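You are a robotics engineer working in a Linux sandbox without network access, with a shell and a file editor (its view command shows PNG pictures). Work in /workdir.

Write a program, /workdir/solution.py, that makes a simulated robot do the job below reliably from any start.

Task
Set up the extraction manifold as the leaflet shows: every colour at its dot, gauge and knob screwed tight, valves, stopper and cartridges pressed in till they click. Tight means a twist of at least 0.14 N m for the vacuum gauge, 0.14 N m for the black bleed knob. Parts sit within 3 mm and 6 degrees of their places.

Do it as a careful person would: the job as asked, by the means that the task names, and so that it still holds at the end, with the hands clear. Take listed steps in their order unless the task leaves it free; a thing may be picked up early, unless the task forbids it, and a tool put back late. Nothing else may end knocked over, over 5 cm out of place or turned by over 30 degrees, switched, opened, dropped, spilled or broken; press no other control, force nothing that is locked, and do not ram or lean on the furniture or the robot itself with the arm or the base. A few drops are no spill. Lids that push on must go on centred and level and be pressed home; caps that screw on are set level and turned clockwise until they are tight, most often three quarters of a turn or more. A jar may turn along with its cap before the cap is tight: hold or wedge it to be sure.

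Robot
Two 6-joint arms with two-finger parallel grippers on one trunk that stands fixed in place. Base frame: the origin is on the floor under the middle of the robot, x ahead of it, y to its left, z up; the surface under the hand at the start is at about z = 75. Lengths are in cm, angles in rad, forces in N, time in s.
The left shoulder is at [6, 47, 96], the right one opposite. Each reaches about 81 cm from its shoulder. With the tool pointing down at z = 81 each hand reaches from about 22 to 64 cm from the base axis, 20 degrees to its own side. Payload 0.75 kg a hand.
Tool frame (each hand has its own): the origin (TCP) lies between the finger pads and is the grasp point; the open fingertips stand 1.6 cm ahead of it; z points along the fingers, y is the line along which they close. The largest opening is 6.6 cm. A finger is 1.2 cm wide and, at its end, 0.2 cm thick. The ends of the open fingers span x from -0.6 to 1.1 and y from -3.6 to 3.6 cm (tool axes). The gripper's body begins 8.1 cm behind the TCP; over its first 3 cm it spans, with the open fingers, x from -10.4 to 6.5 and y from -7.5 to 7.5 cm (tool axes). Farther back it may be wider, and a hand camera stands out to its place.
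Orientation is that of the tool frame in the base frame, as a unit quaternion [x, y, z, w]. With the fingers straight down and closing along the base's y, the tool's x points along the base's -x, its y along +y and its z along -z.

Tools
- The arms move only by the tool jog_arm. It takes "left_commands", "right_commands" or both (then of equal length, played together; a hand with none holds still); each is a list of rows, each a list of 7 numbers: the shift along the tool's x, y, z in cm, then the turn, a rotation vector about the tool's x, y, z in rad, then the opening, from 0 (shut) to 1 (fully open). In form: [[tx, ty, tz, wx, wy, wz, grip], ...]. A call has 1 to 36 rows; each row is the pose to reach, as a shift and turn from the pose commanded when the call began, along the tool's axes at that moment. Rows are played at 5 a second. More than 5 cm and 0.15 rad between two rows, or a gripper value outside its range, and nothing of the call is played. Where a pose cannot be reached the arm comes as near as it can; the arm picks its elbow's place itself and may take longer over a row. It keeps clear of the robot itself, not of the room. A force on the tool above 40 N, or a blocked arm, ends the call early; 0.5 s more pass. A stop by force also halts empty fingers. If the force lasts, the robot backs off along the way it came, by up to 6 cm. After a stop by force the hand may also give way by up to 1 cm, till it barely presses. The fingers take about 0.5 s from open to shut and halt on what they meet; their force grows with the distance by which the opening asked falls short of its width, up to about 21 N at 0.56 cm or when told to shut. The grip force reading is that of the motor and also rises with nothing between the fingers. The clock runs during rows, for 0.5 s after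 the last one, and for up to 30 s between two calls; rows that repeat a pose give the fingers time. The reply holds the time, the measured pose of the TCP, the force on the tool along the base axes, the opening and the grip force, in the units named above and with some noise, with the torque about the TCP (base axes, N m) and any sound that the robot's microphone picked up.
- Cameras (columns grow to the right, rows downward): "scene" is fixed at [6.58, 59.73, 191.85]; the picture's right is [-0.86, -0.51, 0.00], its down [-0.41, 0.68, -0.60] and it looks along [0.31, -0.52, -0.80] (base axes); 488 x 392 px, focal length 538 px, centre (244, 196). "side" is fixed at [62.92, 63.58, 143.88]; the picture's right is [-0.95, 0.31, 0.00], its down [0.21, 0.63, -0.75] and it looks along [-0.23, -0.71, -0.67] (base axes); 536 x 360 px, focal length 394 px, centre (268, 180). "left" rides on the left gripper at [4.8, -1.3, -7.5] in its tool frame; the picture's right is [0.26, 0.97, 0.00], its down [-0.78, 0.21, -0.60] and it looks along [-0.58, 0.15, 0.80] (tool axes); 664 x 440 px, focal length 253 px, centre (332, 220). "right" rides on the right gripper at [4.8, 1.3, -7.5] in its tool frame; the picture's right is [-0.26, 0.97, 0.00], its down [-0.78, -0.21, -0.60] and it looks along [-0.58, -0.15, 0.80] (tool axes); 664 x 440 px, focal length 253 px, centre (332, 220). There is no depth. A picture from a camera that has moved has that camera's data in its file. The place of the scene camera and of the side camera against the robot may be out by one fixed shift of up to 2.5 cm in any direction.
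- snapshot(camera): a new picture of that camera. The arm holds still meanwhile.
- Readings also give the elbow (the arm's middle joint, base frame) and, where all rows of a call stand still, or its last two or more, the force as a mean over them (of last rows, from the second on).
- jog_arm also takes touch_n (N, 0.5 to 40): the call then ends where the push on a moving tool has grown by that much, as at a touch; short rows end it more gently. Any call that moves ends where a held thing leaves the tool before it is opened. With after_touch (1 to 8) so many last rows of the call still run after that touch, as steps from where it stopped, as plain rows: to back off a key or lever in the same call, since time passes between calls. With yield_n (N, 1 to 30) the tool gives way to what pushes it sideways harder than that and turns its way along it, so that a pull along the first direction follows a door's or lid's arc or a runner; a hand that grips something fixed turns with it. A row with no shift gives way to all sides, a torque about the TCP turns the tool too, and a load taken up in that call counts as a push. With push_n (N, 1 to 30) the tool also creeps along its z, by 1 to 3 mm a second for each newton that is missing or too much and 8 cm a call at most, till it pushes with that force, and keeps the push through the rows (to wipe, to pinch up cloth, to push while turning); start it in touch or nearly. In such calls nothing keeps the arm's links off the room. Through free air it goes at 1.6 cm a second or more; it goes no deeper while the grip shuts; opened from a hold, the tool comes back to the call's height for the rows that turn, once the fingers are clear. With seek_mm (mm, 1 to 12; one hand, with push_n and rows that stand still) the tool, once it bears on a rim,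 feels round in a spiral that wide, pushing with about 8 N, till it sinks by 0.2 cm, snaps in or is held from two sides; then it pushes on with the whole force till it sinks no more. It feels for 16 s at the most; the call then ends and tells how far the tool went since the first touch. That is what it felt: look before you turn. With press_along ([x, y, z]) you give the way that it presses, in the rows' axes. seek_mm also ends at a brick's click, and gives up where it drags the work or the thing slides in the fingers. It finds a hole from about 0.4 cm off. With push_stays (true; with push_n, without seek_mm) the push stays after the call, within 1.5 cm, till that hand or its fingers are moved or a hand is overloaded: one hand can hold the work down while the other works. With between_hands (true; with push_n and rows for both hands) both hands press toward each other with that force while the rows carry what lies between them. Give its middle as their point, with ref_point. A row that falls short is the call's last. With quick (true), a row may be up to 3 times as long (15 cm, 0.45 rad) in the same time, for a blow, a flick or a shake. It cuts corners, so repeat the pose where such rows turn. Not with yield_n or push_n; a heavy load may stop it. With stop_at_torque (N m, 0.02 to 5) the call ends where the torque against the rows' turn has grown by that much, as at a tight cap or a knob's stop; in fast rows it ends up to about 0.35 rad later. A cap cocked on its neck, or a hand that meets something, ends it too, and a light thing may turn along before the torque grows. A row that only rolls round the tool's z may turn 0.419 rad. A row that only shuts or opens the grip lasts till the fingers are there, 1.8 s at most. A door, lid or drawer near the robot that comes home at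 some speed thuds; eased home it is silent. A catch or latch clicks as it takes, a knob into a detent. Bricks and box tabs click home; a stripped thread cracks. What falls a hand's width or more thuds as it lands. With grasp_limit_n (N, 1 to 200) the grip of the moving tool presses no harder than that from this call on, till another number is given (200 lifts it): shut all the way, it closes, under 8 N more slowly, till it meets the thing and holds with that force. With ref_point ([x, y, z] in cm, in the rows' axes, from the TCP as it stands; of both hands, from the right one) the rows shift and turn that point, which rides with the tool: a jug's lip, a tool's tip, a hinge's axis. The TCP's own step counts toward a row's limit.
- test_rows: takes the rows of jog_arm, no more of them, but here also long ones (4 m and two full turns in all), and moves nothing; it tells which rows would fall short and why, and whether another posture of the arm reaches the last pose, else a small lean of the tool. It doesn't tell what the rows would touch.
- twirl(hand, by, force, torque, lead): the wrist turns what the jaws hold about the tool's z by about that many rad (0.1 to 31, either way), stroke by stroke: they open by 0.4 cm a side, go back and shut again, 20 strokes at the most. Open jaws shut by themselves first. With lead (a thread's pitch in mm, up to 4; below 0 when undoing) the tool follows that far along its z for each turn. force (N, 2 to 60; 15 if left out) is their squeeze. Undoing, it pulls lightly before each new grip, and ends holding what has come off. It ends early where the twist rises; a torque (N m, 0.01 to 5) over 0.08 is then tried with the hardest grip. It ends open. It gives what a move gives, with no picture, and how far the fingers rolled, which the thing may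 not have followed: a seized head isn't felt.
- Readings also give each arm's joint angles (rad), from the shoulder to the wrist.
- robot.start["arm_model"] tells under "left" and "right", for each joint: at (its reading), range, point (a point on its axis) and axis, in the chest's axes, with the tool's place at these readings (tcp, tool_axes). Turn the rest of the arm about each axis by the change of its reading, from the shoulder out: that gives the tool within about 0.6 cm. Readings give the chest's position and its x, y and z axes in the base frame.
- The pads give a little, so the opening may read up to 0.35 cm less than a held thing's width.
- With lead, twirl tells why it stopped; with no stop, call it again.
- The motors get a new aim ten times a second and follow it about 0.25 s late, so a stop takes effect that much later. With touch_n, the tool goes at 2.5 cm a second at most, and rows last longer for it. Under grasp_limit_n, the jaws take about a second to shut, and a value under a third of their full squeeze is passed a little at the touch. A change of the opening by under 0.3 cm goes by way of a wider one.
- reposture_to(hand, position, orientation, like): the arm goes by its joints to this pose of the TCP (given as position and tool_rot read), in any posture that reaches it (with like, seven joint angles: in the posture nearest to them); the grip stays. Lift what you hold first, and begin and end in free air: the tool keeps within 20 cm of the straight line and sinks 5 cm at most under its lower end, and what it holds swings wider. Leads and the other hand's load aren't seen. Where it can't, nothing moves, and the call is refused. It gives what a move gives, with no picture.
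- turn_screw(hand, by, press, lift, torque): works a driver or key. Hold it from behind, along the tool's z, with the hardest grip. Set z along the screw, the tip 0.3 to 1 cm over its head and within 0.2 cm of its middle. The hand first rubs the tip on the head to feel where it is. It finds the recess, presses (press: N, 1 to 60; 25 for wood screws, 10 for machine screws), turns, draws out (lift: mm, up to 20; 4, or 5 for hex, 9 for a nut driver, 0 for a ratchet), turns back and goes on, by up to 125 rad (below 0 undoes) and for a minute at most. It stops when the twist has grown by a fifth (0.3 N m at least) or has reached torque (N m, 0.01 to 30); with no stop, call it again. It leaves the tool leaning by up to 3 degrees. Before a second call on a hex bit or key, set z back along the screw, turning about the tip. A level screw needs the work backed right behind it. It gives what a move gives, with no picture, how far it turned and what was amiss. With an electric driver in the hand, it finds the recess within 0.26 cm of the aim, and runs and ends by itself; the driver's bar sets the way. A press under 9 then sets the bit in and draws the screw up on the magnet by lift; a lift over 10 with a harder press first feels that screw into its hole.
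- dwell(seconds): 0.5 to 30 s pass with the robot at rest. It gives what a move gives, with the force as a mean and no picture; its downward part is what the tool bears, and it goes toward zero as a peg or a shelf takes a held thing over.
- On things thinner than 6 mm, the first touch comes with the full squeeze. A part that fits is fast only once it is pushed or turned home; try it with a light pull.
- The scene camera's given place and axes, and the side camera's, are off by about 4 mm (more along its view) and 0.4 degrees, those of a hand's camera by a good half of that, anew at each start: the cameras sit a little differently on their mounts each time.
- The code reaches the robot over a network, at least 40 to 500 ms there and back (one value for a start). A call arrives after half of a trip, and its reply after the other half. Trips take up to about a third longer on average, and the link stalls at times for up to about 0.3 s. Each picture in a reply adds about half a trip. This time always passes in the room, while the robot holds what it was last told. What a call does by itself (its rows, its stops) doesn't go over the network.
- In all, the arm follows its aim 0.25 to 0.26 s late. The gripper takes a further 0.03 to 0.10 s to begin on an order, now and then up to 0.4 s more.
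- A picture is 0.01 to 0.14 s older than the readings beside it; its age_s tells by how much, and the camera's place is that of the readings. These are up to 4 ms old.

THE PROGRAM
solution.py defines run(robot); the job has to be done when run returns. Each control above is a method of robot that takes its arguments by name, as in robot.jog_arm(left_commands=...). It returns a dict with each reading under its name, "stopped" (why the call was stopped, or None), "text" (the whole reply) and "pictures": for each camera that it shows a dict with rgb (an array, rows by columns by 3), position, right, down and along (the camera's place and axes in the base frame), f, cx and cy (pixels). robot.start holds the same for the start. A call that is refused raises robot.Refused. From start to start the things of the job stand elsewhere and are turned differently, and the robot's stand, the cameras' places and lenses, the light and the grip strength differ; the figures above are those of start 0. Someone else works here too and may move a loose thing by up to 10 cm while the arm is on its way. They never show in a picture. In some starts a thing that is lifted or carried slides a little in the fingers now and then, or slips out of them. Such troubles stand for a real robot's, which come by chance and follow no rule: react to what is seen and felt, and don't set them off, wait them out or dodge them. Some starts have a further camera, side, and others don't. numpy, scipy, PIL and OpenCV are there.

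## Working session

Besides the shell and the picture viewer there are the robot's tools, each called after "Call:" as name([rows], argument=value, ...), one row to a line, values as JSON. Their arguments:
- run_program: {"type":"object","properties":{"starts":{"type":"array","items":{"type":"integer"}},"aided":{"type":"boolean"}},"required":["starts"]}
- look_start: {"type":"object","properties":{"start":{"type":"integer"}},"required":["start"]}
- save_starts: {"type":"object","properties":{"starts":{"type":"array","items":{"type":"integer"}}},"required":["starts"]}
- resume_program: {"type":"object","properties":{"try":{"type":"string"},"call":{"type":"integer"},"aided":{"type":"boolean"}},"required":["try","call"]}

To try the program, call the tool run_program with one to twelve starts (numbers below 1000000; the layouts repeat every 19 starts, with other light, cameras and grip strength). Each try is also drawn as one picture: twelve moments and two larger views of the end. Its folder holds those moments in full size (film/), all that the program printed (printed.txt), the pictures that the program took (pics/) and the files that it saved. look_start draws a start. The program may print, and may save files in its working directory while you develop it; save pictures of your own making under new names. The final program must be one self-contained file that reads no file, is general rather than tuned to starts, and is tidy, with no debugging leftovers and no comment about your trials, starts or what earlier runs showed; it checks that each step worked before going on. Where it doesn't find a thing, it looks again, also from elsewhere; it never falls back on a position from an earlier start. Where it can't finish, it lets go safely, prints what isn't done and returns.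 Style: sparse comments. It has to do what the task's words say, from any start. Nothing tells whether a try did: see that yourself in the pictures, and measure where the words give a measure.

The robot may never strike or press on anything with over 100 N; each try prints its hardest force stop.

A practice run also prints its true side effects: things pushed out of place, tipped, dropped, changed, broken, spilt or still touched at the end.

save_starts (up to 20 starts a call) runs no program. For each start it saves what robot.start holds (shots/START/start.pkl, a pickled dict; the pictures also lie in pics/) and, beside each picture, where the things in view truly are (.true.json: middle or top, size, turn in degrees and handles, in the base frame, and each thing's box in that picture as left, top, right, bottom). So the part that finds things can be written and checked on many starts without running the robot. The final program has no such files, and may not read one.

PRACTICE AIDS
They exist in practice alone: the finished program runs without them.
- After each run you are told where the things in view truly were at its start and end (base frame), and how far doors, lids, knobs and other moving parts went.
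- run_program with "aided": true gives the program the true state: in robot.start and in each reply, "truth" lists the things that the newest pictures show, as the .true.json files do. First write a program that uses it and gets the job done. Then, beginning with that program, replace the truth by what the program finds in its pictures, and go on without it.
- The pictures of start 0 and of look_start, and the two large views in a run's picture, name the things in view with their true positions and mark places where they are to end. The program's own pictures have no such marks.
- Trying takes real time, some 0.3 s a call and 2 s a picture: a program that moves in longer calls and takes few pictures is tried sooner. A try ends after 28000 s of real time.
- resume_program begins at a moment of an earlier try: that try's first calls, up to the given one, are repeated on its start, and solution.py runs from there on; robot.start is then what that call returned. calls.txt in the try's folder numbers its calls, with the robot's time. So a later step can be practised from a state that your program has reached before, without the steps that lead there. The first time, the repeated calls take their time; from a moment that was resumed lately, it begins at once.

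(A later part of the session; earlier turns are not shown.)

```bash
cd /workdir/dev; cat p2_vision.py p3_models.py
```

```text
# ---------------------------------------------------------------- solid models

class Solid:
    """A box (half sizes) or an upright cylinder (radius, radius, half height) in its own frame."""

    def __init__(self, round_, T, half, colour, weight=1., opaque=True):
        self.round, self.T, self.half = round_, T, np.array(half, float)
        self.colour, self.weight, self.opaque = np.array(colour, float), weight, opaque
        self.mark = False

    def moved(self, T):
        out = copy.copy(self)
        out.T = T @ self.T
        return out

    def telling(self):
        """Flags a solid by which its thing is told from others, and one end from the other."""
        self.mark = True
        return self

    def edges(self, eye, f):
        """Points and tangents along its edges and outline, some four pixels apart."""
        e, (a, b, c) = at(inv(self.T), eye), self.half
        gap = 4 * max(np.linalg.norm(e), 5.) / f
        points, tangents = [], []

        def line(p, axis, half):
            n = int(np.clip(2 * half / gap, 1, 36))
            t = np.eye(3)[axis]
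            points.append(p + np.outer((np.arange(n) + 0.5) / n * 2 - 1, t) * half)
            tangents.append(np.tile(t, (n, 1)))

        if self.round:
            n = int(np.clip(2 * np.pi * a / gap, 10, 40))
            ring = np.arange(n) * 2 * np.pi / n
            out = np.c_[np.cos(ring), np.sin(ring), np.zeros(n)]
            for s in (1, -1) if c > 0.02 else (1,):
                seen = (s * e[2] > c) | (out @ e > a)
                points.append((out * a + [0, 0, s * c])[seen])
                tangents.append(np.cross(UP, out)[seen])
            if c > 0.1 and np.hypot(*e[:2]) > a * 1.05:
                for s in (1, -1):
                    line(a * flat(heading(e) + s * np.arccos(a / np.hypot(*e[:2]))), 2, c)
        else:
            for axis in range(3):
                i, j = (axis + 1) % 3, (axis + 2) % 3
                for si in (1, -1):
                    for sj in (1, -1):
                        if si * e[i] > self.half[i] or sj * e[j] > self.half[j]:
                            p = np.zeros(3)
                            p[i], p[j] = si * self.half[i], sj * self.half[j]
                            line(p, axis, self.half[axis])
        if not points:
            return np.zeros((0, 3)), np.zeros((0, 3))
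        return at(self.T, np.vstack(points)), np.vstack(tangents) @ self.T[:3, :3].T

    def hit(self, eye, rays):
        """Distance along each ray to the solid (inf for a miss) and how far the face there looks up."""
        e, d = at(inv(self.T), eye), rays @ self.T[:3, :3]
        d = np.where(np.abs(d) < 1e-9, 1e-9, d)
        near = -e / d - self.half / np.abs(d)
        far = -e / d + self.half / np.abs(d)
        if self.round:
            a, b = (d[:, :2] ** 2).sum(1), d[:, :2] @ e[:2]
            square = b * b - a * (e[:2] @ e[:2] - self.half[0] ** 2)
            root = np.sqrt(np.maximum(square, 0))
            near[:, 0] = near[:, 1] = np.where(square > 0, (-b - root) / a, np.inf)
            far[:, 0] = far[:, 1] = (-b + root) / a
        t, face = near.max(1), near.argmax(1)
        return np.where((t < far.min(1)) & (t > 0), t, np.inf), np.abs(self.T[2, face])


def box(x, y, z, colour, weight=1., opaque=True):
    x, y, z = (np.array((-v, v) if np.isscalar(v) else v, float) for v in (x, y, z))
    return Solid(False, frame([x.mean(), y.mean(), z.mean()]), np.abs(np.diff([x, y, z])[:, 0]) / 2,
                 colour, weight, opaque)


def drum(x, y, z, radius, colour, weight=1., opaque=True):
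    return Solid(True, frame([x, y, np.mean(z)]), [radius, radius, (z[1] - z[0]) / 2], colour, weight, opaque)


def spot(x, y, z, radius, colour, weight=1.):
    return drum(x, y, (z - 0.01, z + 0.01), radius, colour, weight)


def rod(a, b, radius, colour, weight=1.):
    a, b = np.array(a, float), np.array(b, float)
    z = unit(b - a)
    return Solid(True, frame((a + b) / 2, np.c_[np.cross(UP, z), UP, z]),
                 [radius, radius, np.linalg.norm(b - a) / 2], colour, weight)


def placed(solids, T, weight=1.):
    out = [s.moved(T) for s in solids]
    for s in out:
        s.weight *= weight
    return out


def trace(solids, eye, rays):
    """Distance, index and expected colour of what each ray meets."""
    depth, which = np.full(len(rays), np.inf), np.full(len(rays), -1)
    colour = np.tile(np.array(BENCH, float), (len(rays), 1))
    clear = []
    for k, s in enumerate(solids):
        to = s.T[:3, 3] - eye
        maybe = np.flatnonzero(to @ to - (rays @ to) ** 2 < s.half @ s.half)
        if not len(maybe):
            continue
        t, up = s.hit(eye, rays[maybe])
        if not s.opaque:
            clear.append((s, maybe, t))
            continue
        front = t < depth[maybe]
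        i = maybe[front]
        depth[i], which[i], colour[i] = t[front], k, np.outer(0.78 + 0.22 * up[front], s.colour)
    for s, maybe, t in clear:
        colour[maybe[t < depth[maybe]]] *= s.colour
    return depth, which, colour


# ---------------------------------------------------------------- pictures

def ramp(value, nought, one):
    return np.clip((value - nought) / (one - nought), 0, 1)


class Shot:
    """A picture with its colours scaled to the bench, its camera, and the pixels that fingers leave free."""

    def __init__(self, picture):
        rgb = np.asarray(picture["rgb"], np.float32)
        self.f, self.centre = picture["f"], np.array([picture["cx"], picture["cy"]]) - 0.5
        u, _, vt = np.linalg.svd(np.c_[picture["right"], picture["down"], picture["along"]])
        self.T = frame(picture["position"], u @ vt)
        coarse = cv2.resize(rgb, None, fx=0.125, fy=0.125, interpolation=cv2.INTER_AREA).reshape(-1, 3)
        light = coarse.mean(1)
        pale = (light >= np.percentile(light, 55)) & (np.ptp(coarse, axis=1) < 0.35 * light)
        white = np.median(coarse[pale] if pale.sum() > 20 else coarse, axis=0)
        self.rgb = cv2.GaussianBlur(rgb / white * np.array(BENCH, np.float32), (0, 0), 0.7)
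        self.free = np.ones(rgb.shape[:2], np.uint8)
        self.maps = {}

    def hide_fingers(self, camera_in_tool, opening):
        for side in (1, -1):
            for piece in FINGER:
                uv = self.pixels(camera_in_tool, (piece + [0, opening / 2, 0]) * [1, side, 1])
                cv2.fillConvexPoly(self.free, cv2.convexHull(np.clip(uv, -3000, 3000).astype(np.int32)), 0)
        self.free = cv2.erode(self.free, np.ones((9, 9), np.uint8))

    def likeness(self, kind):
        """From -1 to 1, how much each pixel looks like a kind of surface."""
        if kind not in self.maps:
            rgb = cv2.GaussianBlur(self.rgb, (0, 0), 2.5) if kind in ("glass", "bare") else self.rgb
            light, tint = rgb.mean(2), (rgb[..., 1] - rgb[..., 0]) / (rgb[..., 1] + rgb[..., 0] + 0.02)
            if kind == "colour":
                like = np.max([self.likeness(c) for c in COLOURS], 0) / 2 + 0.5
            elif kind == "black":
                like = ramp(rgb.max(2), 0.45, 0.33)
            elif kind == "pale":
                like = ramp(rgb.min(2), 0.3, 0.42)
            elif kind == "glass":
                like = ramp(tint, 0.015, 0.035) * ramp(light, 0.25, 0.35)
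            elif kind == "bare":
                like = ramp(tint, 0.035, 0.015)
            else:
                hue, want = rgb / (light[..., None] + 0.03), np.divide(PAINT[kind], np.mean(PAINT[kind]) + 0.03)
                hue, want = hue - hue.mean(2, keepdims=True), want - want.mean()
                along = hue @ unit(want)
                like = ramp(along / (np.linalg.norm(hue, axis=2) + 1e-6), 0.85, 0.94) * ramp(along / np.linalg.norm(want), 0.2, 0.45)
            self.maps[kind] = (2 * like - 1).astype(np.float32)
        return self.maps[kind]

    def pixels(self, C, points):
        p = at(inv(C), points)
        return p[..., :2] / np.maximum(p[..., 2:], 0.5) * self.f + self.centre

    def rays(self, C, uv):
        uv = np.atleast_2d(uv)
        return unit(np.c_[(uv - self.centre) / self.f, np.ones(len(uv))]) @ C[:3, :3].T

    def on_level(self, C, uv, z):
        d = self.rays(C, uv)
        return C[:3, 3] + d * ((z - C[2, 3]) / np.minimum(d[:, 2], -1e-3))[:, None]

    def sees(self, uv, margin=3):
        h, w = self.free.shape
        u, v = np.round(uv).astype(int).T
        inside = (u >= margin) & (v >= margin) & (u < w - margin) & (v < h - margin)
        return inside & (self.free[np.clip(v, 0, h - 1), np.clip(u, 0, w - 1)] > 0)

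    def sample(self, uv, image=None):
        uv = np.asarray(uv, np.float32)
        flat_uv = uv.reshape(-1, 2)
        n = len(flat_uv)
        grid = np.resize(flat_uv, (-(-max(n, 1) // 512), 512, 2))
        image = self.rgb if image is None else image
        out = cv2.remap(image, grid, None, cv2.INTER_LINEAR, borderMode=cv2.BORDER_REPLICATE)
        return out.reshape(-1, *image.shape[2:])[:n].reshape(*uv.shape[:-1], *image.shape[2:])


class Outline:
    """The edges of solids that a camera at C should see, with the colour step expected across each."""

    def __init__(self, shot, C, solids, least=0.12):
        eye, parts = C[:3, 3], []
        for k, s in enumerate(solids):
            if s.weight > 0:
                p, t = s.edges(eye, shot.f)
                parts.append(np.c_[p, t, np.full(len(p), k), np.arange(len(p))])
        rows = np.vstack(parts)
        rows = rows[((rows[:, :3] - eye) @ C[:3, 2] > 2) & shot.sees(shot.pixels(C, rows[:, :3]))]
        points, owner = rows[:, :3], rows[:, 6].astype(int)
        uv = shot.pixels(C, points)
        along = shot.pixels(C, points + 0.01 * rows[:, 3:6]) - uv
        normal = unit(along[:, ::-1] * [1, -1] + 1e-12)
        reach = np.linalg.norm(points - eye, axis=1)
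        offsets = np.array([-1.8, -0.35, 0.35, 1.8])
        depth, which, colour = trace(solids, eye, shot.rays(C, (uv + offsets[:, None, None] * normal).reshape(-1, 2)))
        depth, which, colour = depth.reshape(4, -1), which.reshape(4, -1), colour.reshape(4, -1, 3)
        step = colour[2] - colour[1]
        size = np.linalg.norm(step, axis=1)
        clean = np.linalg.norm(colour[0] - colour[1], axis=1) + np.linalg.norm(colour[3] - colour[2], axis=1)
        clear = np.array([not s.opaque for s in solids])[owner]
        keep = (size > least) & (clean < 0.5 * size) & (depth[1:3].min(0) > reach - 0.12 - 0.004 * reach) & \
            ((which[1:3] == owner).any(0) | clear)
        self.points, self.normal, self.owner, self.index = points[keep], normal[keep], owner[keep], rows[keep, 7]
        self.step, self.size = unit(step[keep]), size[keep]
        self.weight = np.array([s.weight for s in solids])[self.owner] * np.minimum(1, self.size / 0.4)

    def measure(self, shot, uv, window):
        """Offset along each normal to the matching edge in the picture, and how clear that edge is."""
        s = np.arange(-window - 1, window + 1.01, 0.5)
        line = uv[:, None] + s[:, None] * self.normal[:, None]
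        side = self.normal[:, None, ::-1] * [1, -1]
        profile = (shot.sample(line) + shot.sample(line + side) + shot.sample(line - side)) / 3
        rise = profile[:, 2:] - profile[:, :-2]
        s = s[1:-1]
        slope = (rise * self.step[:, None]).sum(2)
        match = slope * np.clip(slope / (np.linalg.norm(rise, axis=2) + 1e-6), 0, 1) ** 2 / self.size[:, None]
        peak = (slope[:, 1:-1] >= slope[:, :-2]) & (slope[:, 1:-1] > slope[:, 2:])
        merit = np.minimum(match[:, 1:-1], 0.22) * peak * np.exp(-0.5 * (s[1:-1] / (0.8 * window)) ** 2)
        k, i = merit.argmax(1) + 1, np.arange(len(uv))
        a, b, c = slope[i, k - 1], slope[i, k], slope[i, k + 1]
        offset = s[k] + 0.25 * np.clip((a - c) / np.minimum(a - 2 * b + c, -1e-6), -1, 1)
        found = uv + offset[:, None] * self.normal
        clarity = np.clip((match[i, k] - 0.03) / 0.1, 0, 1) * (merit.max(1) > 0) * shot.sees(found)
        return offset, clarity

    def best_mix(self, shot, uv, modes, widest):
        """How much of each mode, a motion in the picture by one sigma, makes the outline fit best."""
        pick = np.argsort(-self.weight * (0.5 + np.arange(len(uv)) * 0.618 % 1))[:180]
        size = np.sqrt((modes ** 2).sum(1).mean(0)) + 1e-6
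        span = np.minimum(2.5 * size, widest)
        stride = 1.2
        while np.prod(2 * np.round(span / stride) + 1) > 9000:
            stride *= 1.15
        steps = [np.arange(-n, n + 1) * stride / s for n, s in zip(np.round(span / stride), size)]
        mixes = np.stack(np.meshgrid(*steps), -1).reshape(-1, len(size))
        mixes = mixes[((mixes * size / np.maximum(span, stride)) ** 2).sum(1) < 1.3]
        soft = cv2.GaussianBlur(shot.rgb, (0, 0), 0.55 * stride)
        spots = uv[pick] + np.einsum("nik,mk->mni", modes[pick], mixes)
        across = (0.5 * stride + 0.6) * self.normal[pick]
        rise = shot.sample(spots + across, soft) - shot.sample(spots - across, soft)
        slope = (rise * self.step[pick]).sum(2)
        match = slope * (slope / (np.linalg.norm(rise, axis=2) + 1e-6)) ** 2 / self.size[pick]
        score = np.clip(match, -0.1, 0.3) @ self.weight[pick]
        return mixes[np.argmax(score * (1 - 0.024 * (mixes ** 2).sum(1)))]


class Fit:
    """Moves a body, within a covariance about the pivot, until its edges lie on those of the picture."""

    def __init__(self, shot, C, body, T, covariance, pivot, others=(), widest=30):
        prior, x = np.linalg.inv(covariance + 1e-10 * np.eye(6)), np.zeros(6)
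        others = placed(others, np.eye(4), 0.)
        self.T, self.pivot, self.share, self.count, self.expected = T, pivot, 0., 0., 0.

        def outline():
            line = Outline(shot, C, placed(body, nudged(T, x, pivot)) + others)
            local = at(inv(nudged(T, x, pivot)), line.points)
            uv = [shot.pixels(C, at(nudged(T, x + dx, pivot), local)) for dx in np.r_[np.eye(6) * 1e-4, np.zeros((1, 6))]]
            return line, uv[6], np.stack([(p - uv[6]) * 1e4 for p in uv[:6]], -1)

        line, uv, J = outline()
        if len(uv) < 12:
            return
        root = np.linalg.cholesky(covariance + 1e-10 * np.eye(6))
        root = root @ np.linalg.svd((J @ root).reshape(-1, 6), full_matrices=False)[2][:4].T
        x = root @ line.best_mix(shot, uv, J @ root, widest)
        for window in (4, 3, 2, 1.5):
            line, uv, J = outline()
            if len(uv) < 12:
                return
            offset, clarity = line.measure(shot, uv, window)
            J = (J * line.normal[:, :, None]).sum(1)
            left = offset
            for scale in (window, window / 2, max(window / 4, 0.5), max(window / 5, 0.45)):
                w = line.weight * clarity / (1 + (left / scale) ** 2) ** 2 / 0.9 ** 2
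                self.information = J.T @ (J * w[:, None])
                dx = np.linalg.solve(self.information + prior, J.T @ (w * offset) - prior @ x)
                left = offset - J @ dx
            x = x + dx
        self.left, self.clarity = left, clarity  #D
        self.outline, self.good = line, (np.abs(left) < 0.9) * clarity
        self.T, self.x, self.pull = nudged(T, x, pivot), x, (self.information + prior) @ x
        self.covariance = np.linalg.inv(self.information + prior)
        self.count, self.expected = float(self.good @ line.weight), float(line.weight.sum())
        self.share = self.count / self.expected


# ---------------------------------------------------------------- the things of the job

BENCH, WHITE, STEEL, SLATE = (0.72, 0.72, 0.70), (0.76, 0.75, 0.76), (0.58, 0.58, 0.6), (0.21, 0.23, 0.27)
GLASS, FUNNEL = (0.78, 0.86, 0.84), (0.4, 0.4, 0.4)
PAINT = {"red": (0.62, 0.15, 0.14), "yellow": (0.72, 0.58, 0.16), "green": (0.17, 0.45, 0.22),
         "blue": (0.15, 0.28, 0.6), "purple": (0.4, 0.19, 0.53), "black": (0.14, 0.14, 0.14), "brass": (0.62, 0.45, 0.15)}
COLOURS = ["red", "yellow", "green", "blue", "purple"]
DOTS = dict(zip(COLOURS + ["black"], (np.arange(6) - 2.5) * 3.2))
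PORTS = {"knob": -15.7, "gauge": 16.5}
# Length, width at the fingers, and how far over its lower end the pads take a part.
SIZES = {"tube": (8.8, 1.6, 7.2), "valve": (3.17, 1.62, 2.), "stopper": (2.31, 1.4, 1.9), "cartridge": (6.68, 1.58, 4.9),
         "gauge": (3.28, 4.2, 2.1), "knob": (2.39, 2.8, 1.6)}
STUD_TOP, FLOOR, RIM, RACK_TOP, TUBE_SEAT, PLUG, SOCKET_TOP, TIP = 8.04, 1.05, 10.95, 5.4, 0.38, 0.7, 3.47, 0.72

FINGER = [
    np.array([[x, y, 1.8] for x in (-0.2, 0.78) for y in (0.03, 0.2)]
             + [[x, y, -6] for x in (-3.1, 2.4) for y in (0.95, 3.1)]),
    np.array([[1.8 + 1.05 * np.cos(a), y, -5.05 + 1.05 * np.sin(a)] for a in np.arange(12) / 1.91 for y in (0.85, 2.75)]
             + [[x, y, z] for x, z in ((-3.1, -6), (-3.1, -7.5), (1.4, -7.5)) for y in (0.95, 3.)])]


class Part:
    """A round part with its origin at its lower end. It rests on a thing or in a hand."""

    def __init__(self, kind, colour=None):
        self.kind, self.colour = kind, colour
        self.name = f"{colour} {kind}" if colour else kind
        self.home, self.place, self.slot = None, np.eye(4), None
        paint, plastic = np.array(PAINT[colour or "black"]), (0.66, 0.66, 0.66)
        self.body = {
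            "tube": [drum(0, 0, (6.15, 8.), 0.8, paint * 0.85).telling(), drum(0, 0, (0.8, 8.8), 0.79, GLASS, 0.4, False)],
            "valve": [drum(0, 0, (1.24, 2.41), 0.81, paint).telling(), drum(0, 0, (2.41, 3.17), 0.58, plastic),
                      spot(0, 0, 3.17, 0.42, FUNNEL, 0.5)],
            "stopper": [drum(0, 0, (0.74, 2.22), 0.7, paint), drum(0, 0, (2.22, 2.31), 0.53, paint)],
            "cartridge": [drum(0, 0, (1.2, 3.92), 0.79, plastic), drum(0, 0, (3.92, 5.9), 0.79, paint).telling(),
                          drum(0, 0, (5.9, 6.6), 0.79, plastic), drum(0, 0, (6.6, 6.68), 1.05, (0.7, 0.7, 0.7)),
                          spot(0, 0, 6.68, 0.62, (0.35, 0.35, 0.35))],
            "gauge": [drum(0, 0, (0, 1.47), 0.7, PAINT["brass"], 0.), drum(0, 0, (1.47, 3.06), 2.11, (0.42, 0.42, 0.42), 0.5),
                      spot(0, 0, 3.28, 1.93, (0.75, 0.75, 0.77), 0.5), spot(0, 0, 3.32, 0.175, (0.2, 0.2, 0.2), 2).telling()],
            "knob": [drum(0, 0, (0, 1.21), 0.7, PAINT["brass"], 0.), drum(0, 0, (1.21, 2.39), 1.4, paint)],
        }[kind]
        self.length, self.width, self.grasp = SIZES[kind]
        self.blocks = self.body + [drum(0, 0, (0, self.length), min(self.width / 2, 0.8), WHITE)]

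    def rest(self, home, place):
        if self.home is not None:
            self.home.parts.remove(self)
        self.home, self.place = home, place
        if home is not None:
            home.parts.append(self)
            self.slot = self.slot or (home, place[:3, 3].copy())


class Thing:
    """Something that stands level: its solids, the surfaces by which it is searched for, and its outer size."""

    def __init__(self, name, body, probes, size, loose=False, slots=(), band=0., seat=0., mouth=0.):
        self.name, self.body, self.probes, self.size, self.loose = name, body, probes, size, loose
        self.slots, self.band, self.seat, self.mouth = slots, band, seat, mouth
        self.level, self.known, self.parts, self.blocks = 0., False, [], body

    @property
    def solids(self):
        return self.body + [s for part in self.parts for s in placed(part.body, part.place)]


def make_chamber():
    brass, z = PAINT["brass"], 6.13
    body = [box(11.27, 4.89, (0.45, RIM), GLASS, 0.6, False),
            rod([PORTS["knob"], 0.86, z], [PORTS["knob"], 3., z], 0.38, brass, 0.3).telling()]
    body += [drum(a * 9.8, b * 3.6, (0, 0.32), 0.68, (0.33, 0.33, 0.33)) for a in (1, -1) for b in (1, -1)]
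    body += [rod([x, -4.9, 1.85], [x, -4.88, 1.85], 0.46, np.array(PAINT[c]) * 0.6 + 0.18).telling() for c, x in DOTS.items()]
    probes = [(PORTS["knob"], 2., z, "brass", 1)]
    for x in PORTS.values():
        s = np.sign(x)
        body += [box((x - 0.86, x + 0.86), 0.86, (z - 0.97, z + 0.97), brass), drum(x, 0, (z + 0.97, STUD_TOP), 0.39, brass),
                 rod([s * 11.77, 0, z], [x - s * 0.86, 0, z], 0.49, brass), rod([s * 11.27, 0, z], [s * 11.77, 0, z], 0.8, brass, 0)]
        probes += [(x, 0, z, "brass", 3), (s * 13.2, 0, z, "brass", 2)]
    probes += [(x, y, z, "glass", 0.7) for x in (-9, -3, 3, 9) for y in (-3, 3)]
    chamber = Thing("chamber", body, probes, (11.3, 4.9, RIM), True)
    chamber.blocks = body[1:] + [box((s * 10.67, s * 11.27), 4.89, (0, RIM), WHITE) for s in (1, -1)] + \
        [box(11.27, (s * 4.29, s * 4.89), (0, RIM), WHITE) for s in (1, -1)]
    return chamber


def make_rack():
    body = [box(10.5, 4.1, (0, 0.2), WHITE, 0.3)]
    body += [box(9.9, 1.95, z, WHITE, 0.3) for z in ((1.7, 2.1), (4.8, RACK_TOP))]
    body += [box((s * 9.9, s * 10.3), 1.95, (0.2, 8.6), WHITE, 0.3) for s in (1, -1)]
    for c, x in DOTS.items():
        body += [spot(x, -1.45, RACK_TOP, 0.45, PAINT[c]).telling(), spot(x, 0, RACK_TOP, 0.88, (0.45, 0.44, 0.44))]
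    return Thing("rack", body, [(DOTS[c], -1.45, RACK_TOP, c, 1) for c in COLOURS], (10.5, 4.1, 8.6), True)


def make_lid():
    body = [box(11.55, 5.2, (PLUG, 1.47), WHITE, 0.5), box(9.93, 1.4, (1.47, 2.67), WHITE, 0.3)]
    for c, x in DOTS.items():
        body += [spot(x, -3.17, 1.47, 0.68, PAINT[c]).telling(), drum(x, 0, (2.67, SOCKET_TOP), 0.6, STEEL, 0.5),
                 spot(x, 0, SOCKET_TOP, 0.42, FUNNEL, 0.5)]
    lid = Thing("lid", body, [(x, -3.17, 1.47, c, 1) for c, x in DOTS.items()], (11.6, 5.2, 3.5), True)
    lid.blocks = body + [box(10.6, 4.2, (0, PLUG), WHITE)]
    return lid


def make_holder(name, count, half, top, band, seat, height):
    slots = (np.arange(count) - (count - 1) / 2) * 3.8
    body = [box(half, 1.6, (0.3, top), SLATE), box(half + 1.2, 1.6, (0, 0.3), SLATE)]
    probes = [(x, 0, band, "colour", 1.5) for x in slots] + [(x, 0, 0.3, "black", 1) for x in np.linspace(-half, half, 7)]
    probes += [(s * (half + 3), 0, 0.3, "pale", 1) for s in (1, -1)]
    return Thing(name, body, probes, (half + 1.2, 1.6, height), False, slots, band, seat, top)


def make_stand():
    probes = [(x, y, 0.5, "black", 0.6) for x in (-5, -3.5, -2, -0.8) for y in (-1.1, 1.1)]
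    probes += [(3.5 + x, y, 3.8, "pale", 1) for x, y in ((0.9, 0), (-0.9, 0), (0, 0.9), (0, -0.9))]
    probes += [(x, y, 0.5, "pale", 0.5) for x in (-5.5, -0.5, 5) for y in (-3.3, 3.3)]
    probes += [(-7.5, 0, 0.5, "pale", 2), (7.5, 0, 0.5, "pale", 2)]
    probes += [(x, y, 0.5, "black", 0.6) for x in (1, 5.3) for y in (-1.3, 1.3)]
    body = [box(6., 2., (0, 0.5), SLATE), spot(0, 0, 0.55, 0.36, STEEL).telling()]
    return Thing("stand", body, probes, (6., 2., 1.5), False, (), 0., 0.5, 1.5)
```

```bash
cd /workdir/dev; cat p4_world.py p5_room.py
```

```text
# ---------------------------------------------------------------- where things are

MODEL_NOISE = np.diag(np.repeat([0.03, 0.003], 3) ** 2)
HOLD_SPREADS = [0.14, 0.1, 0.1, 0.012, 0.03, 0.015], [0.45, 0.15, 0.45, 0.03, 0.15, 0.03]


class World:
    """One Kalman filter over the arms' errors, the bench's height and the places of the things."""

    def __init__(self, link, arms):
        self.link, self.arms = link, arms
        self.chamber, self.rack, self.lid, self.stand = make_chamber(), make_rack(), make_lid(), make_stand()
        self.tubes = make_holder("tube holder", 5, 9.28, 3.3, 7.45, 0.4, 9.2)
        self.valves = make_holder("valve holder", 6, 11.2, 1.55, 2.7, 0.8, 4.)
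        self.cartridges = make_holder("cartridge holder", 5, 9.28, 3.1, 5.3, 0.4, 7.1)
        self.things = [self.lid, self.rack, self.valves, self.cartridges, self.tubes, self.stand, self.chamber]
        self.parts = {}
        spread = np.r_[1., ERROR_SPREAD, ERROR_SPREAD, np.ones(3 * len(self.things))]
        self.x, self.P = np.r_[75., np.zeros(len(spread) - 1)], np.diag(spread ** 2)
        n = len(ERROR_SPREAD)
        self.index = {arm: 1 + k * n + np.arange(n) for k, arm in enumerate(arms)}
        self.index.update({thing: 1 + 2 * n + 3 * k + np.arange(3) for k, thing in enumerate(self.things)})
        self.last_joints = {arm: arm.joints for arm in arms}

    @property
    def bench(self):
        return self.x[0]

    def pose(self, thing, x=None):
        x = self.x if x is None else x
        a, b, yaw = x[self.index[thing]]
        return frame([a, b, x[0] + thing.level], rot_z(yaw))

    def where(self, part):
        return part.place if part.home is None else self.pose(part.home) @ part.place

    def joined(self, thing):
        """The things that move with this one, uppermost first."""
        stack = [t for t in (self.lid, self.rack) if t.level and t.known] + [self.chamber]
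        return stack if thing in stack else [thing]

    def put(self, thing, T, shift=1., turn=0.1):
        i = self.index[thing]
        self.x[i] = [*T[:2, 3], heading(T[:2, 0])]
        self.P[i, :] = self.P[:, i] = 0
        self.P[i, i] = np.square([shift, shift, turn])
        thing.known = True

    def loosen(self, thing, shift, turn):
        i = self.index[thing]
        self.P[i, i] += np.square([shift, shift, turn])

    def scenery(self, *without, blocks=False):
        """All known solids in the base frame, those in the hands too."""
        items = [(arm.load, arm.pose @ arm.hold) for arm in self.arms if arm.load is not None]
        for thing in self.things:
            if thing.known and thing not in without:
                items += [(thing, self.pose(thing))] + [(part, self.where(part)) for part in thing.parts]
        return [s for item, T in items if item not in without for s in placed(item.blocks if blocks else item.body, T)]

    def snap(self, arm):
        shot = Shot(self.link.picture(arm.name))
        shot.hide_fingers(inv(arm.pose) @ arm.camera(shot.T), arm.read("opening"))
        kept = np.exp(-0.02 - np.linalg.norm((arm.joints - self.last_joints[arm]) * [1, 1, 1, 1, 1, 0.3]) / 0.4)
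        self.last_joints[arm], i = arm.joints, self.index[arm][6:12]
        self.x[i] *= kept
        self.P[i, :] *= kept
        self.P[:, i] *= kept
        self.P[i, i] += (1 - kept ** 2) * ERROR_SPREAD[6:12] ** 2
        arm.errors = self.x[self.index[arm]]
        return shot

    def slopes(self, arm, shot, thing, pivot):
        """How the thing would seem to move before the camera with each value of the state."""
        C, T = arm.camera(shot.T), self.pose(thing)
        H = np.zeros((6, len(self.x)))
        for i in [0, *self.index[arm], *self.index[thing]]:
            x = self.x.copy()
            x[i] += 1e-4
            H[:, i] = nudge(T, C @ inv(arm.camera(shot.T, x[self.index[arm]])) @ self.pose(thing, x), pivot) * 1e4
        return H

    def match(self, arm, shot, thing, widest=30):
        T = self.pose(thing)
        pivot = at(T, [0, 0, thing.size[2] / 2])
        H = self.slopes(arm, shot, thing, pivot)
        fit = Fit(shot, arm.camera(shot.T), thing.solids, T, 2 * (H @ self.P @ H.T + MODEL_NOISE), pivot,
                  self.scenery(thing), widest)
        fit.H = H
        return fit

    def absorb(self, arm, fit):
        soften = np.linalg.inv(np.eye(6) + fit.information @ (MODEL_NOISE + fit.H @ self.P @ fit.H.T))
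        gain = self.P @ fit.H.T @ soften
        self.x = self.x + gain @ fit.pull
        self.P = self.P - gain @ fit.information @ fit.H @ self.P
        self.P = (self.P + self.P.T) / 2
        for each in self.arms:
            each.errors = self.x[self.index[each]]

    def sight(self, arm, shot, thing):
        """Updates a thing from a picture, searching the whole picture where it is not in its place."""
        if thing.known:
            if thing.loose:
                self.loosen(thing, 0.1, 0.01)
            fit = self.match(arm, shot, thing)
            if fit.share > 0.55 and fit.count > 25:
                self.absorb(arm, fit)
                return True
            if not thing.loose:
                return False
        return self.search(arm, shot, thing)

    def search(self, arm, shot, thing):
        before, best = (self.x.copy(), self.P.copy(), thing.known), None
        for T in guesses(shot, arm.camera(shot.T), thing.probes, self.bench + thing.level, thing is self.chamber):
            if any(o.known and not o.loose and o is not thing and (np.abs(at(inv(self.pose(o)), T[:3, 3])[:2]) <
                                                                   np.add(o.size[:2], 1)).all() for o in self.things):
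                continue
            self.put(thing, T, 0.6, 0.04)
            if not thing.loose and not self.stock(arm, shot, thing):
                continue
            fit = self.match(arm, shot, thing, 12)
            if fit.share < 0.5 or fit.count < 40:
                continue
            marks = fit.good[np.array([s.mark for s in thing.solids])[fit.outline.owner]]
            whole = fit.share > 0.68 and (fit.count > 65 or thing is self.stand) and marks.sum() > max(8, 0.45 * len(marks))
            if (whole or marks.sum() > max(26, 0.8 * len(marks))) and (best is None or fit.count * fit.share > best[0]):
                best = fit.count * fit.share, fit, T, [(p, p.place) for p in thing.parts]
        self.x, self.P, thing.known = before
        if not thing.loose:
            self.unstock(thing)
        if best is None:
            return False
        _, fit, T, parts = best
        self.put(thing, T, 3., 0.3)
        for part, place in parts:
            part.rest(thing, place)
            self.parts[part.name] = part
        self.absorb(arm, fit)
        for other in self.joined(thing):
            if other is not thing and np.abs(at(inv(self.pose(other)) @ self.pose(thing), [8, 0, 0])[:2] - [8, 0]).max() > 1:
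                self.put(other, self.pose(thing), 0.3, 0.03)
        return True

    def in_hand(self, arm, shot):
        """Updates how the load sits in the fingers, allowing for more slip where it does not fit."""
        T, C, others = arm.pose, arm.camera(shot.T), self.scenery(arm.load)
        axes = np.kron(np.eye(2), T[:3, :3])
        fits = [Fit(shot, C, arm.load.body, T @ arm.hold, axes @ np.diag(np.square(spread)) @ axes.T, at(T, [0.27, 0, 0.9]),
                    others, 45) for spread in HOLD_SPREADS]
        fit = fits[int(fits[1].count * fits[1].share > 1.25 * fits[0].count * fits[0].share)]
        note('in hand', fits.index(fit), round(fit.share, 2), round(fit.count), axes.T @ fit.x if fit.count else None)  #D
        found = fit.share > 0.45 and fit.count > 7
        if found:
            arm.hold = inv(T) @ fit.T
        return found

    def locate(self, arm, shot, part, span=0., side=0.3, height=0.06, tilt=0.02):
        """Updates where a part stands, trying places up to `span` away. False where it is not seen."""
        T, C, others = self.where(part), arm.camera(shot.T), self.scenery(part)
        steps = np.linspace(-span, span, 2 * int(span) + 1)
        spread = np.diag(np.square([side, side, height, tilt, tilt, 0.001]))
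        starts = [shifted(T, [x, y, 0]) for x in steps for y in steps]
        fit = max((Fit(shot, C, part.body, S, spread, S[:3, 3], others) for S in starts),
                  key=lambda fit: fit.count * fit.share)
        found = fit.share > 0.5 and fit.count > 7
        if found:
            part.place = part.place @ inv(T) @ fit.T
        note('locate', part.name, round(fit.share, 2), round(fit.count), part.place[:3, 3], part.place[:2, 2])  #D
        return found

    def unstock(self, thing):
        for part in list(thing.parts):
            part.rest(None, part.place)

    def stock(self, arm, shot, thing):
        """Reads which part stands in each place of a holder. False unless the set is complete."""
        self.unstock(thing)
        if thing is self.stand:
            Part("gauge").rest(thing, frame([3.5, 0, thing.seat]))
            return True
        T, C = self.match(arm, shot, thing, 10).T, arm.camera(shot.T)
        names = list(DOTS)[:len(thing.slots)]
        votes = np.zeros((len(names), len(names)))
        for k, x in enumerate(thing.slots):
            middle = at(T, [x, 0, thing.band])
            ring = [middle + 0.7 * flat(heading(C[:2, 3] - middle[:2]) + a) + [0, 0, z] for a in (-0.7, 0, 0.7) for z in (-0.3, 0, 0.3)]
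            uv = shot.pixels(C, np.array(ring))
            if shot.sees(uv).mean() < 0.6:
                return False
            votes[k] = [shot.sample(uv, shot.likeness(c)).mean() * (0.3 if c == "black" else 1) for c in names]
        slots, picks = linear_sum_assignment(-votes)
        for k, c in zip(slots, picks):
            kind = thing.name.split()[0]
            part = Part("stopper") if names[c] == "black" else Part(kind, names[c])
            part.rest(thing, frame([thing.slots[k], 0, thing.seat]))
        return votes[slots, picks].min() > -0.25


def guesses(shot, C, probes, level, two_ways=False, cell=0.4):
    """Likely level poses of a thing: where most of its probes fall on surfaces of their kind."""
    xs, ys = np.arange(4, 92, cell), np.arange(-72, 60, cell)
    grid = np.stack(np.meshgrid(xs, ys, indexing="ij"), -1).reshape(-1, 2)
    maps = {}
    for _, _, z, kind, _ in probes:
        if (z, kind) not in maps:
            points = np.c_[grid, np.full(len(grid), level + z)]
            uv, to = shot.pixels(C, points), points - C[:3, 3]
            seen = shot.sees(uv) & (to @ C[:3, 2] > 3) & (np.linalg.norm(to, axis=1) < -2.2 * to[:, 2])
            image = (shot.sample(uv, shot.likeness(kind)) * seen - ~seen * 0.2).astype(np.float32).reshape(len(xs), len(ys))
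            maps[z, kind] = cv2.GaussianBlur(cv2.dilate(image, np.ones((3, 3))), (0, 0), 0.8)
    edge = int(18 / cell)
    nx, ny = len(xs) - 2 * edge, len(ys) - 2 * edge
    turns = np.radians(np.arange(0, 360, 3))
    score = np.zeros((len(turns), nx, ny), np.float32)
    for k, turn in enumerate(turns):
        for x, y, z, kind, weight in probes:
            i, j = np.round(rot_z(turn)[:2, :2] @ [x, y] / cell).astype(int) + edge
            score[k] += weight * maps[z, kind][i:i + nx, j:j + ny]
    out, least = [], 0.2 * sum(p[4] for p in probes)
    while len(out) < 6 and score.max() > least:
        least = max(least, 0.6 * score.max())
        k, i, j = np.unravel_index(score.argmax(), score.shape)
        out.append(frame([xs[i + edge], ys[j + edge], level], rot_z(turns[k])))
        score[np.arange(k - 5, k + 6) % len(turns), max(i - 5, 0):i + 6, max(j - 5, 0):j + 6] = -np.inf
    if two_ways and out:
        out.append(out[0] @ frame([0.8, 0, 0], rot_z(np.pi)))
    return out


# ---------------------------------------------------------------- room to move

PLATFORM, BACK, WRIST_REACH = 17.5, 72.5, 58.4


def shell(solids):
    """Points spread through the solids' boxes."""
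    grids = [np.meshgrid(*[np.linspace(-h, h, int(h / 1.1) + 2) for h in s.half]) for s in solids]
    return np.vstack([at(s.T, np.stack(g, -1).reshape(-1, 3)) for s, g in zip(solids, grids)])


def hand_points(opening):
    """Points on the outside of the fingers and the underside of the gripper, in the tool frame."""
    points = [[x, y, -8.1] for x in np.linspace(-10.4, 6.5, 7) for y in np.linspace(-7.5, 7.5, 6)]
    for t in (0, 0.15, 0.3, 0.5, 0.75, 1):
        points += [[x, side * (opening / 2 + y), 1.7 - 7.7 * t] for side in (1, -1) for y in (0.9 * t, 0.2 + 2.9 * t)
                   for x in np.linspace(-0.2 - 2.9 * t, 0.8 + 1.6 * t, 3)]
    return np.array(points)


class Ground:
    """A map of how high things stand, each grown sideways by a margin."""
    CELL, CORNER = 0.2, np.array([0., -70.])

    def __init__(self, world, margin, *without):
        self.top = np.full((450, 700), world.bench, np.float32)
        self.top[:int(PLATFORM / self.CELL)] += 8.5
        self.top[int(BACK / self.CELL):] += 6
        ring = np.array([flat(a)[:2] for a in np.arange(12) * np.pi / 6])
        blocks = []
        for s in world.scenery(*without, *(arm.load for arm in world.arms), blocks=True):
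            outline = ring if s.round else np.array([[1, 1], [1, -1], [-1, -1], [-1, 1]])
            blocks.append(at(s.T, np.array([[*p, z] for p in outline for z in (1, -1)]) * s.half))
        for points in sorted(blocks, key=lambda p: p[:, 2].max()):
            cells = ((points[:, None, :2] + margin * ring).reshape(-1, 2) - self.CORNER) / self.CELL
            hull = cv2.convexHull(np.round(cells[:, ::-1] * 16).astype(np.int32))
            cv2.fillConvexPoly(self.top, hull, float(points[:, 2].max()), shift=4)

    def depth(self, points):
        """How far each point lies under the top of what stands there."""
        cells = np.round((points[..., :2] - self.CORNER) / self.CELL).astype(int)
        return self.top[np.clip(cells[..., 0], 0, 449), np.clip(cells[..., 1], 0, 699)] - points[..., 2]


def carried(states, points, level):
    """Points of a level thing at each of the states (x, y, yaw)."""
    c, s = np.cos(states[..., 2:]), np.sin(states[..., 2:])
    x, y, z = np.asarray(points, float).T
    return np.stack([states[..., :1] + c * x - s * y, states[..., 1:2] + s * x + c * y, level + z + 0 * c], -1)


class Grip:
    """A way to take hold of a thing. `motion` is free, slide, or the point about which it then swings."""

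    def __init__(self, arm, point, facing, lean, width, opening, motion="free"):
        self.arm, self.facing, self.lean, self.motion = arm, facing, lean, motion
        self.T, self.width, self.opening = pinch(np.array(point, float), facing, lean), width, opening
        self.points = at(self.T, hand_points(opening))

    def strain(self, states, level):
        """By how many cm the arm falls short at each state, and how awkward it is there."""
        wrist = carried(states, [at(self.T, [0, 0, -HAND])], level)[..., 0, :] - self.arm.shoulder
        roll = np.abs(wrap(states[..., 2] + self.facing - np.arctan2(wrist[..., 1], wrist[..., 0])))
        far = np.linalg.norm(wrist, axis=-1)
        short = np.maximum(far - WRIST_REACH, 0) + np.maximum(24 - far, 0) + 10 * np.maximum(roll - (1.1 if self.lean else 2.7), 0)
        return short, roll + 6 * self.lean + np.maximum(far - WRIST_REACH + 2, 0)

    def ways(self, state, wish, rng, n=48):
        """Ways along which the thing might be dragged, as states."""
        t = np.linspace(0, 1, 13)[:, None]
        if self.motion not in ("free", "slide"):
            square = wrap(2 * (wish[2] - state[2])) / 2
            turn = np.r_[square, square - np.sign(square) * np.pi, rng.uniform(-1.3, 1.3, 10)][:, None, None] * t
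            pivot = carried(state, [self.motion], 0)[0]
            around = np.concatenate([np.broadcast_to(pivot[:2], (*turn.shape[:2], 2)), state[2] + turn], -1)
            return np.concatenate([carried(around, [np.negative(self.motion)], 0)[..., 0, :2], state[2] + turn], -1)
        step = np.c_[rng.normal(0, 1, (n, 2)) * rng.uniform(2, 14, (n, 1)), rng.normal(0, 0.3, n) * (rng.random(n) < 0.6)]
        step[:6] = np.outer(rng.uniform(-14, 14, 6), flat(state[2]))
        step[6:24, :2] = (wish[:2] - state[:2]) * rng.uniform(0.1, 1, (18, 1)) + 0.3 * step[6:24, :2]
        step[6, :2] = wish[:2] - state[:2]
        return state + step[:, None] * [1, 1, self.motion == "free"] * t


def plan_drag(world, thing, grips, wish, shortfall, seed):
    """The first grip of a cheap series of drags that brings the shortfall to nought, and its way."""
    hard, soft = Ground(world, 0.15, thing), Ground(world, 1.6, thing)
    body = shell(thing.blocks)
    body = body[np.argsort(body[:, 2], kind="stable")] + [0, 0, 0.2]
    body = body[np.unique(np.round(body[:, :2] / 1.2), axis=0, return_index=True)[1]]
    rng, level = np.random.default_rng(seed), world.bench + thing.level

    def rubbing(states, points):
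        points = carried(states, points, level)
        return 10 * np.sqrt((hard.depth(points) > 0).sum(-1)) + np.sqrt((soft.depth(points) > 0).sum(-1))

    def effort(grip, states):
        short, awkward = grip.strain(states, level)
        return np.where(short > 0, 1e3, awkward + rubbing(states, grip.points))

    beam, best = [(0., 0., world.x[world.index[thing]], [])], None
    for _ in range(5):
        grown = []
        for _, cost, state, legs in beam:
            last = legs[-1][0] if legs else None
            usable = [g for g in grips if g.strain(state, level)[0] == 0]
            for grip in sorted(usable, key=lambda g: effort(g, state) - 100 * (g is last))[:3 if legs and len(usable) > 30 else 12]:
                ways = grip.ways(state, wish, rng)
                step, rub = np.abs(ways[:, -1] - state), rubbing(ways, body)
                length = np.hypot(step[:, 0], step[:, 1]) + 10 * step[:, 2]
                costs = cost + (2 if grip is last else 12) + effort(grip, ways).max(1) * (0.5 if grip is last else 1) + \
                    length * (0.15 + 0.1 * rub.mean(1)) + np.maximum(rub.max(1) - rub[:, 0], 0) + rub[:, -1]
                if grip.motion == "slide":
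                    arm_of_pull = np.sin(np.arctan2(*(ways[:, -1] - state)[:, 1::-1].T) - state[2] - heading(grip.T[:2, 3]))
                    costs += np.minimum(length, 5) * np.maximum(np.abs(arm_of_pull) * np.hypot(*grip.T[:2, 3]) - 1.8, 0)
                short = shortfall(ways[:, -1])
                ranks = costs + 2.5 * short + 10 * (short > 0)
                for k in np.argsort(ranks)[:4]:
                    node = (ranks[k], costs[k], ways[k, -1], legs + [(grip, ways[k])])
                    if short[k] > 0:
                        grown.append(node)
                    elif best is None or node[0] < best[0]:
                        best = node
        spots = {}
        for node in sorted(grown, key=lambda node: node[0]):
            if node[1] < (best[0] - 5 if best else 500):
                spots.setdefault(tuple(np.round(node[2] / [4, 4, 0.4])), node)
        beam = list(spots.values())[:24]
    if best is None or best[0] > 500:
        raise Trouble(f"there is no way to drag the {thing.name}")
    grip, way = best[3][0][0], []
    plan_drag.best = best  #D
    for other, states in best[3]:
        if other is not grip:
            break
        way += list(states[1:])
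    return grip, way
```

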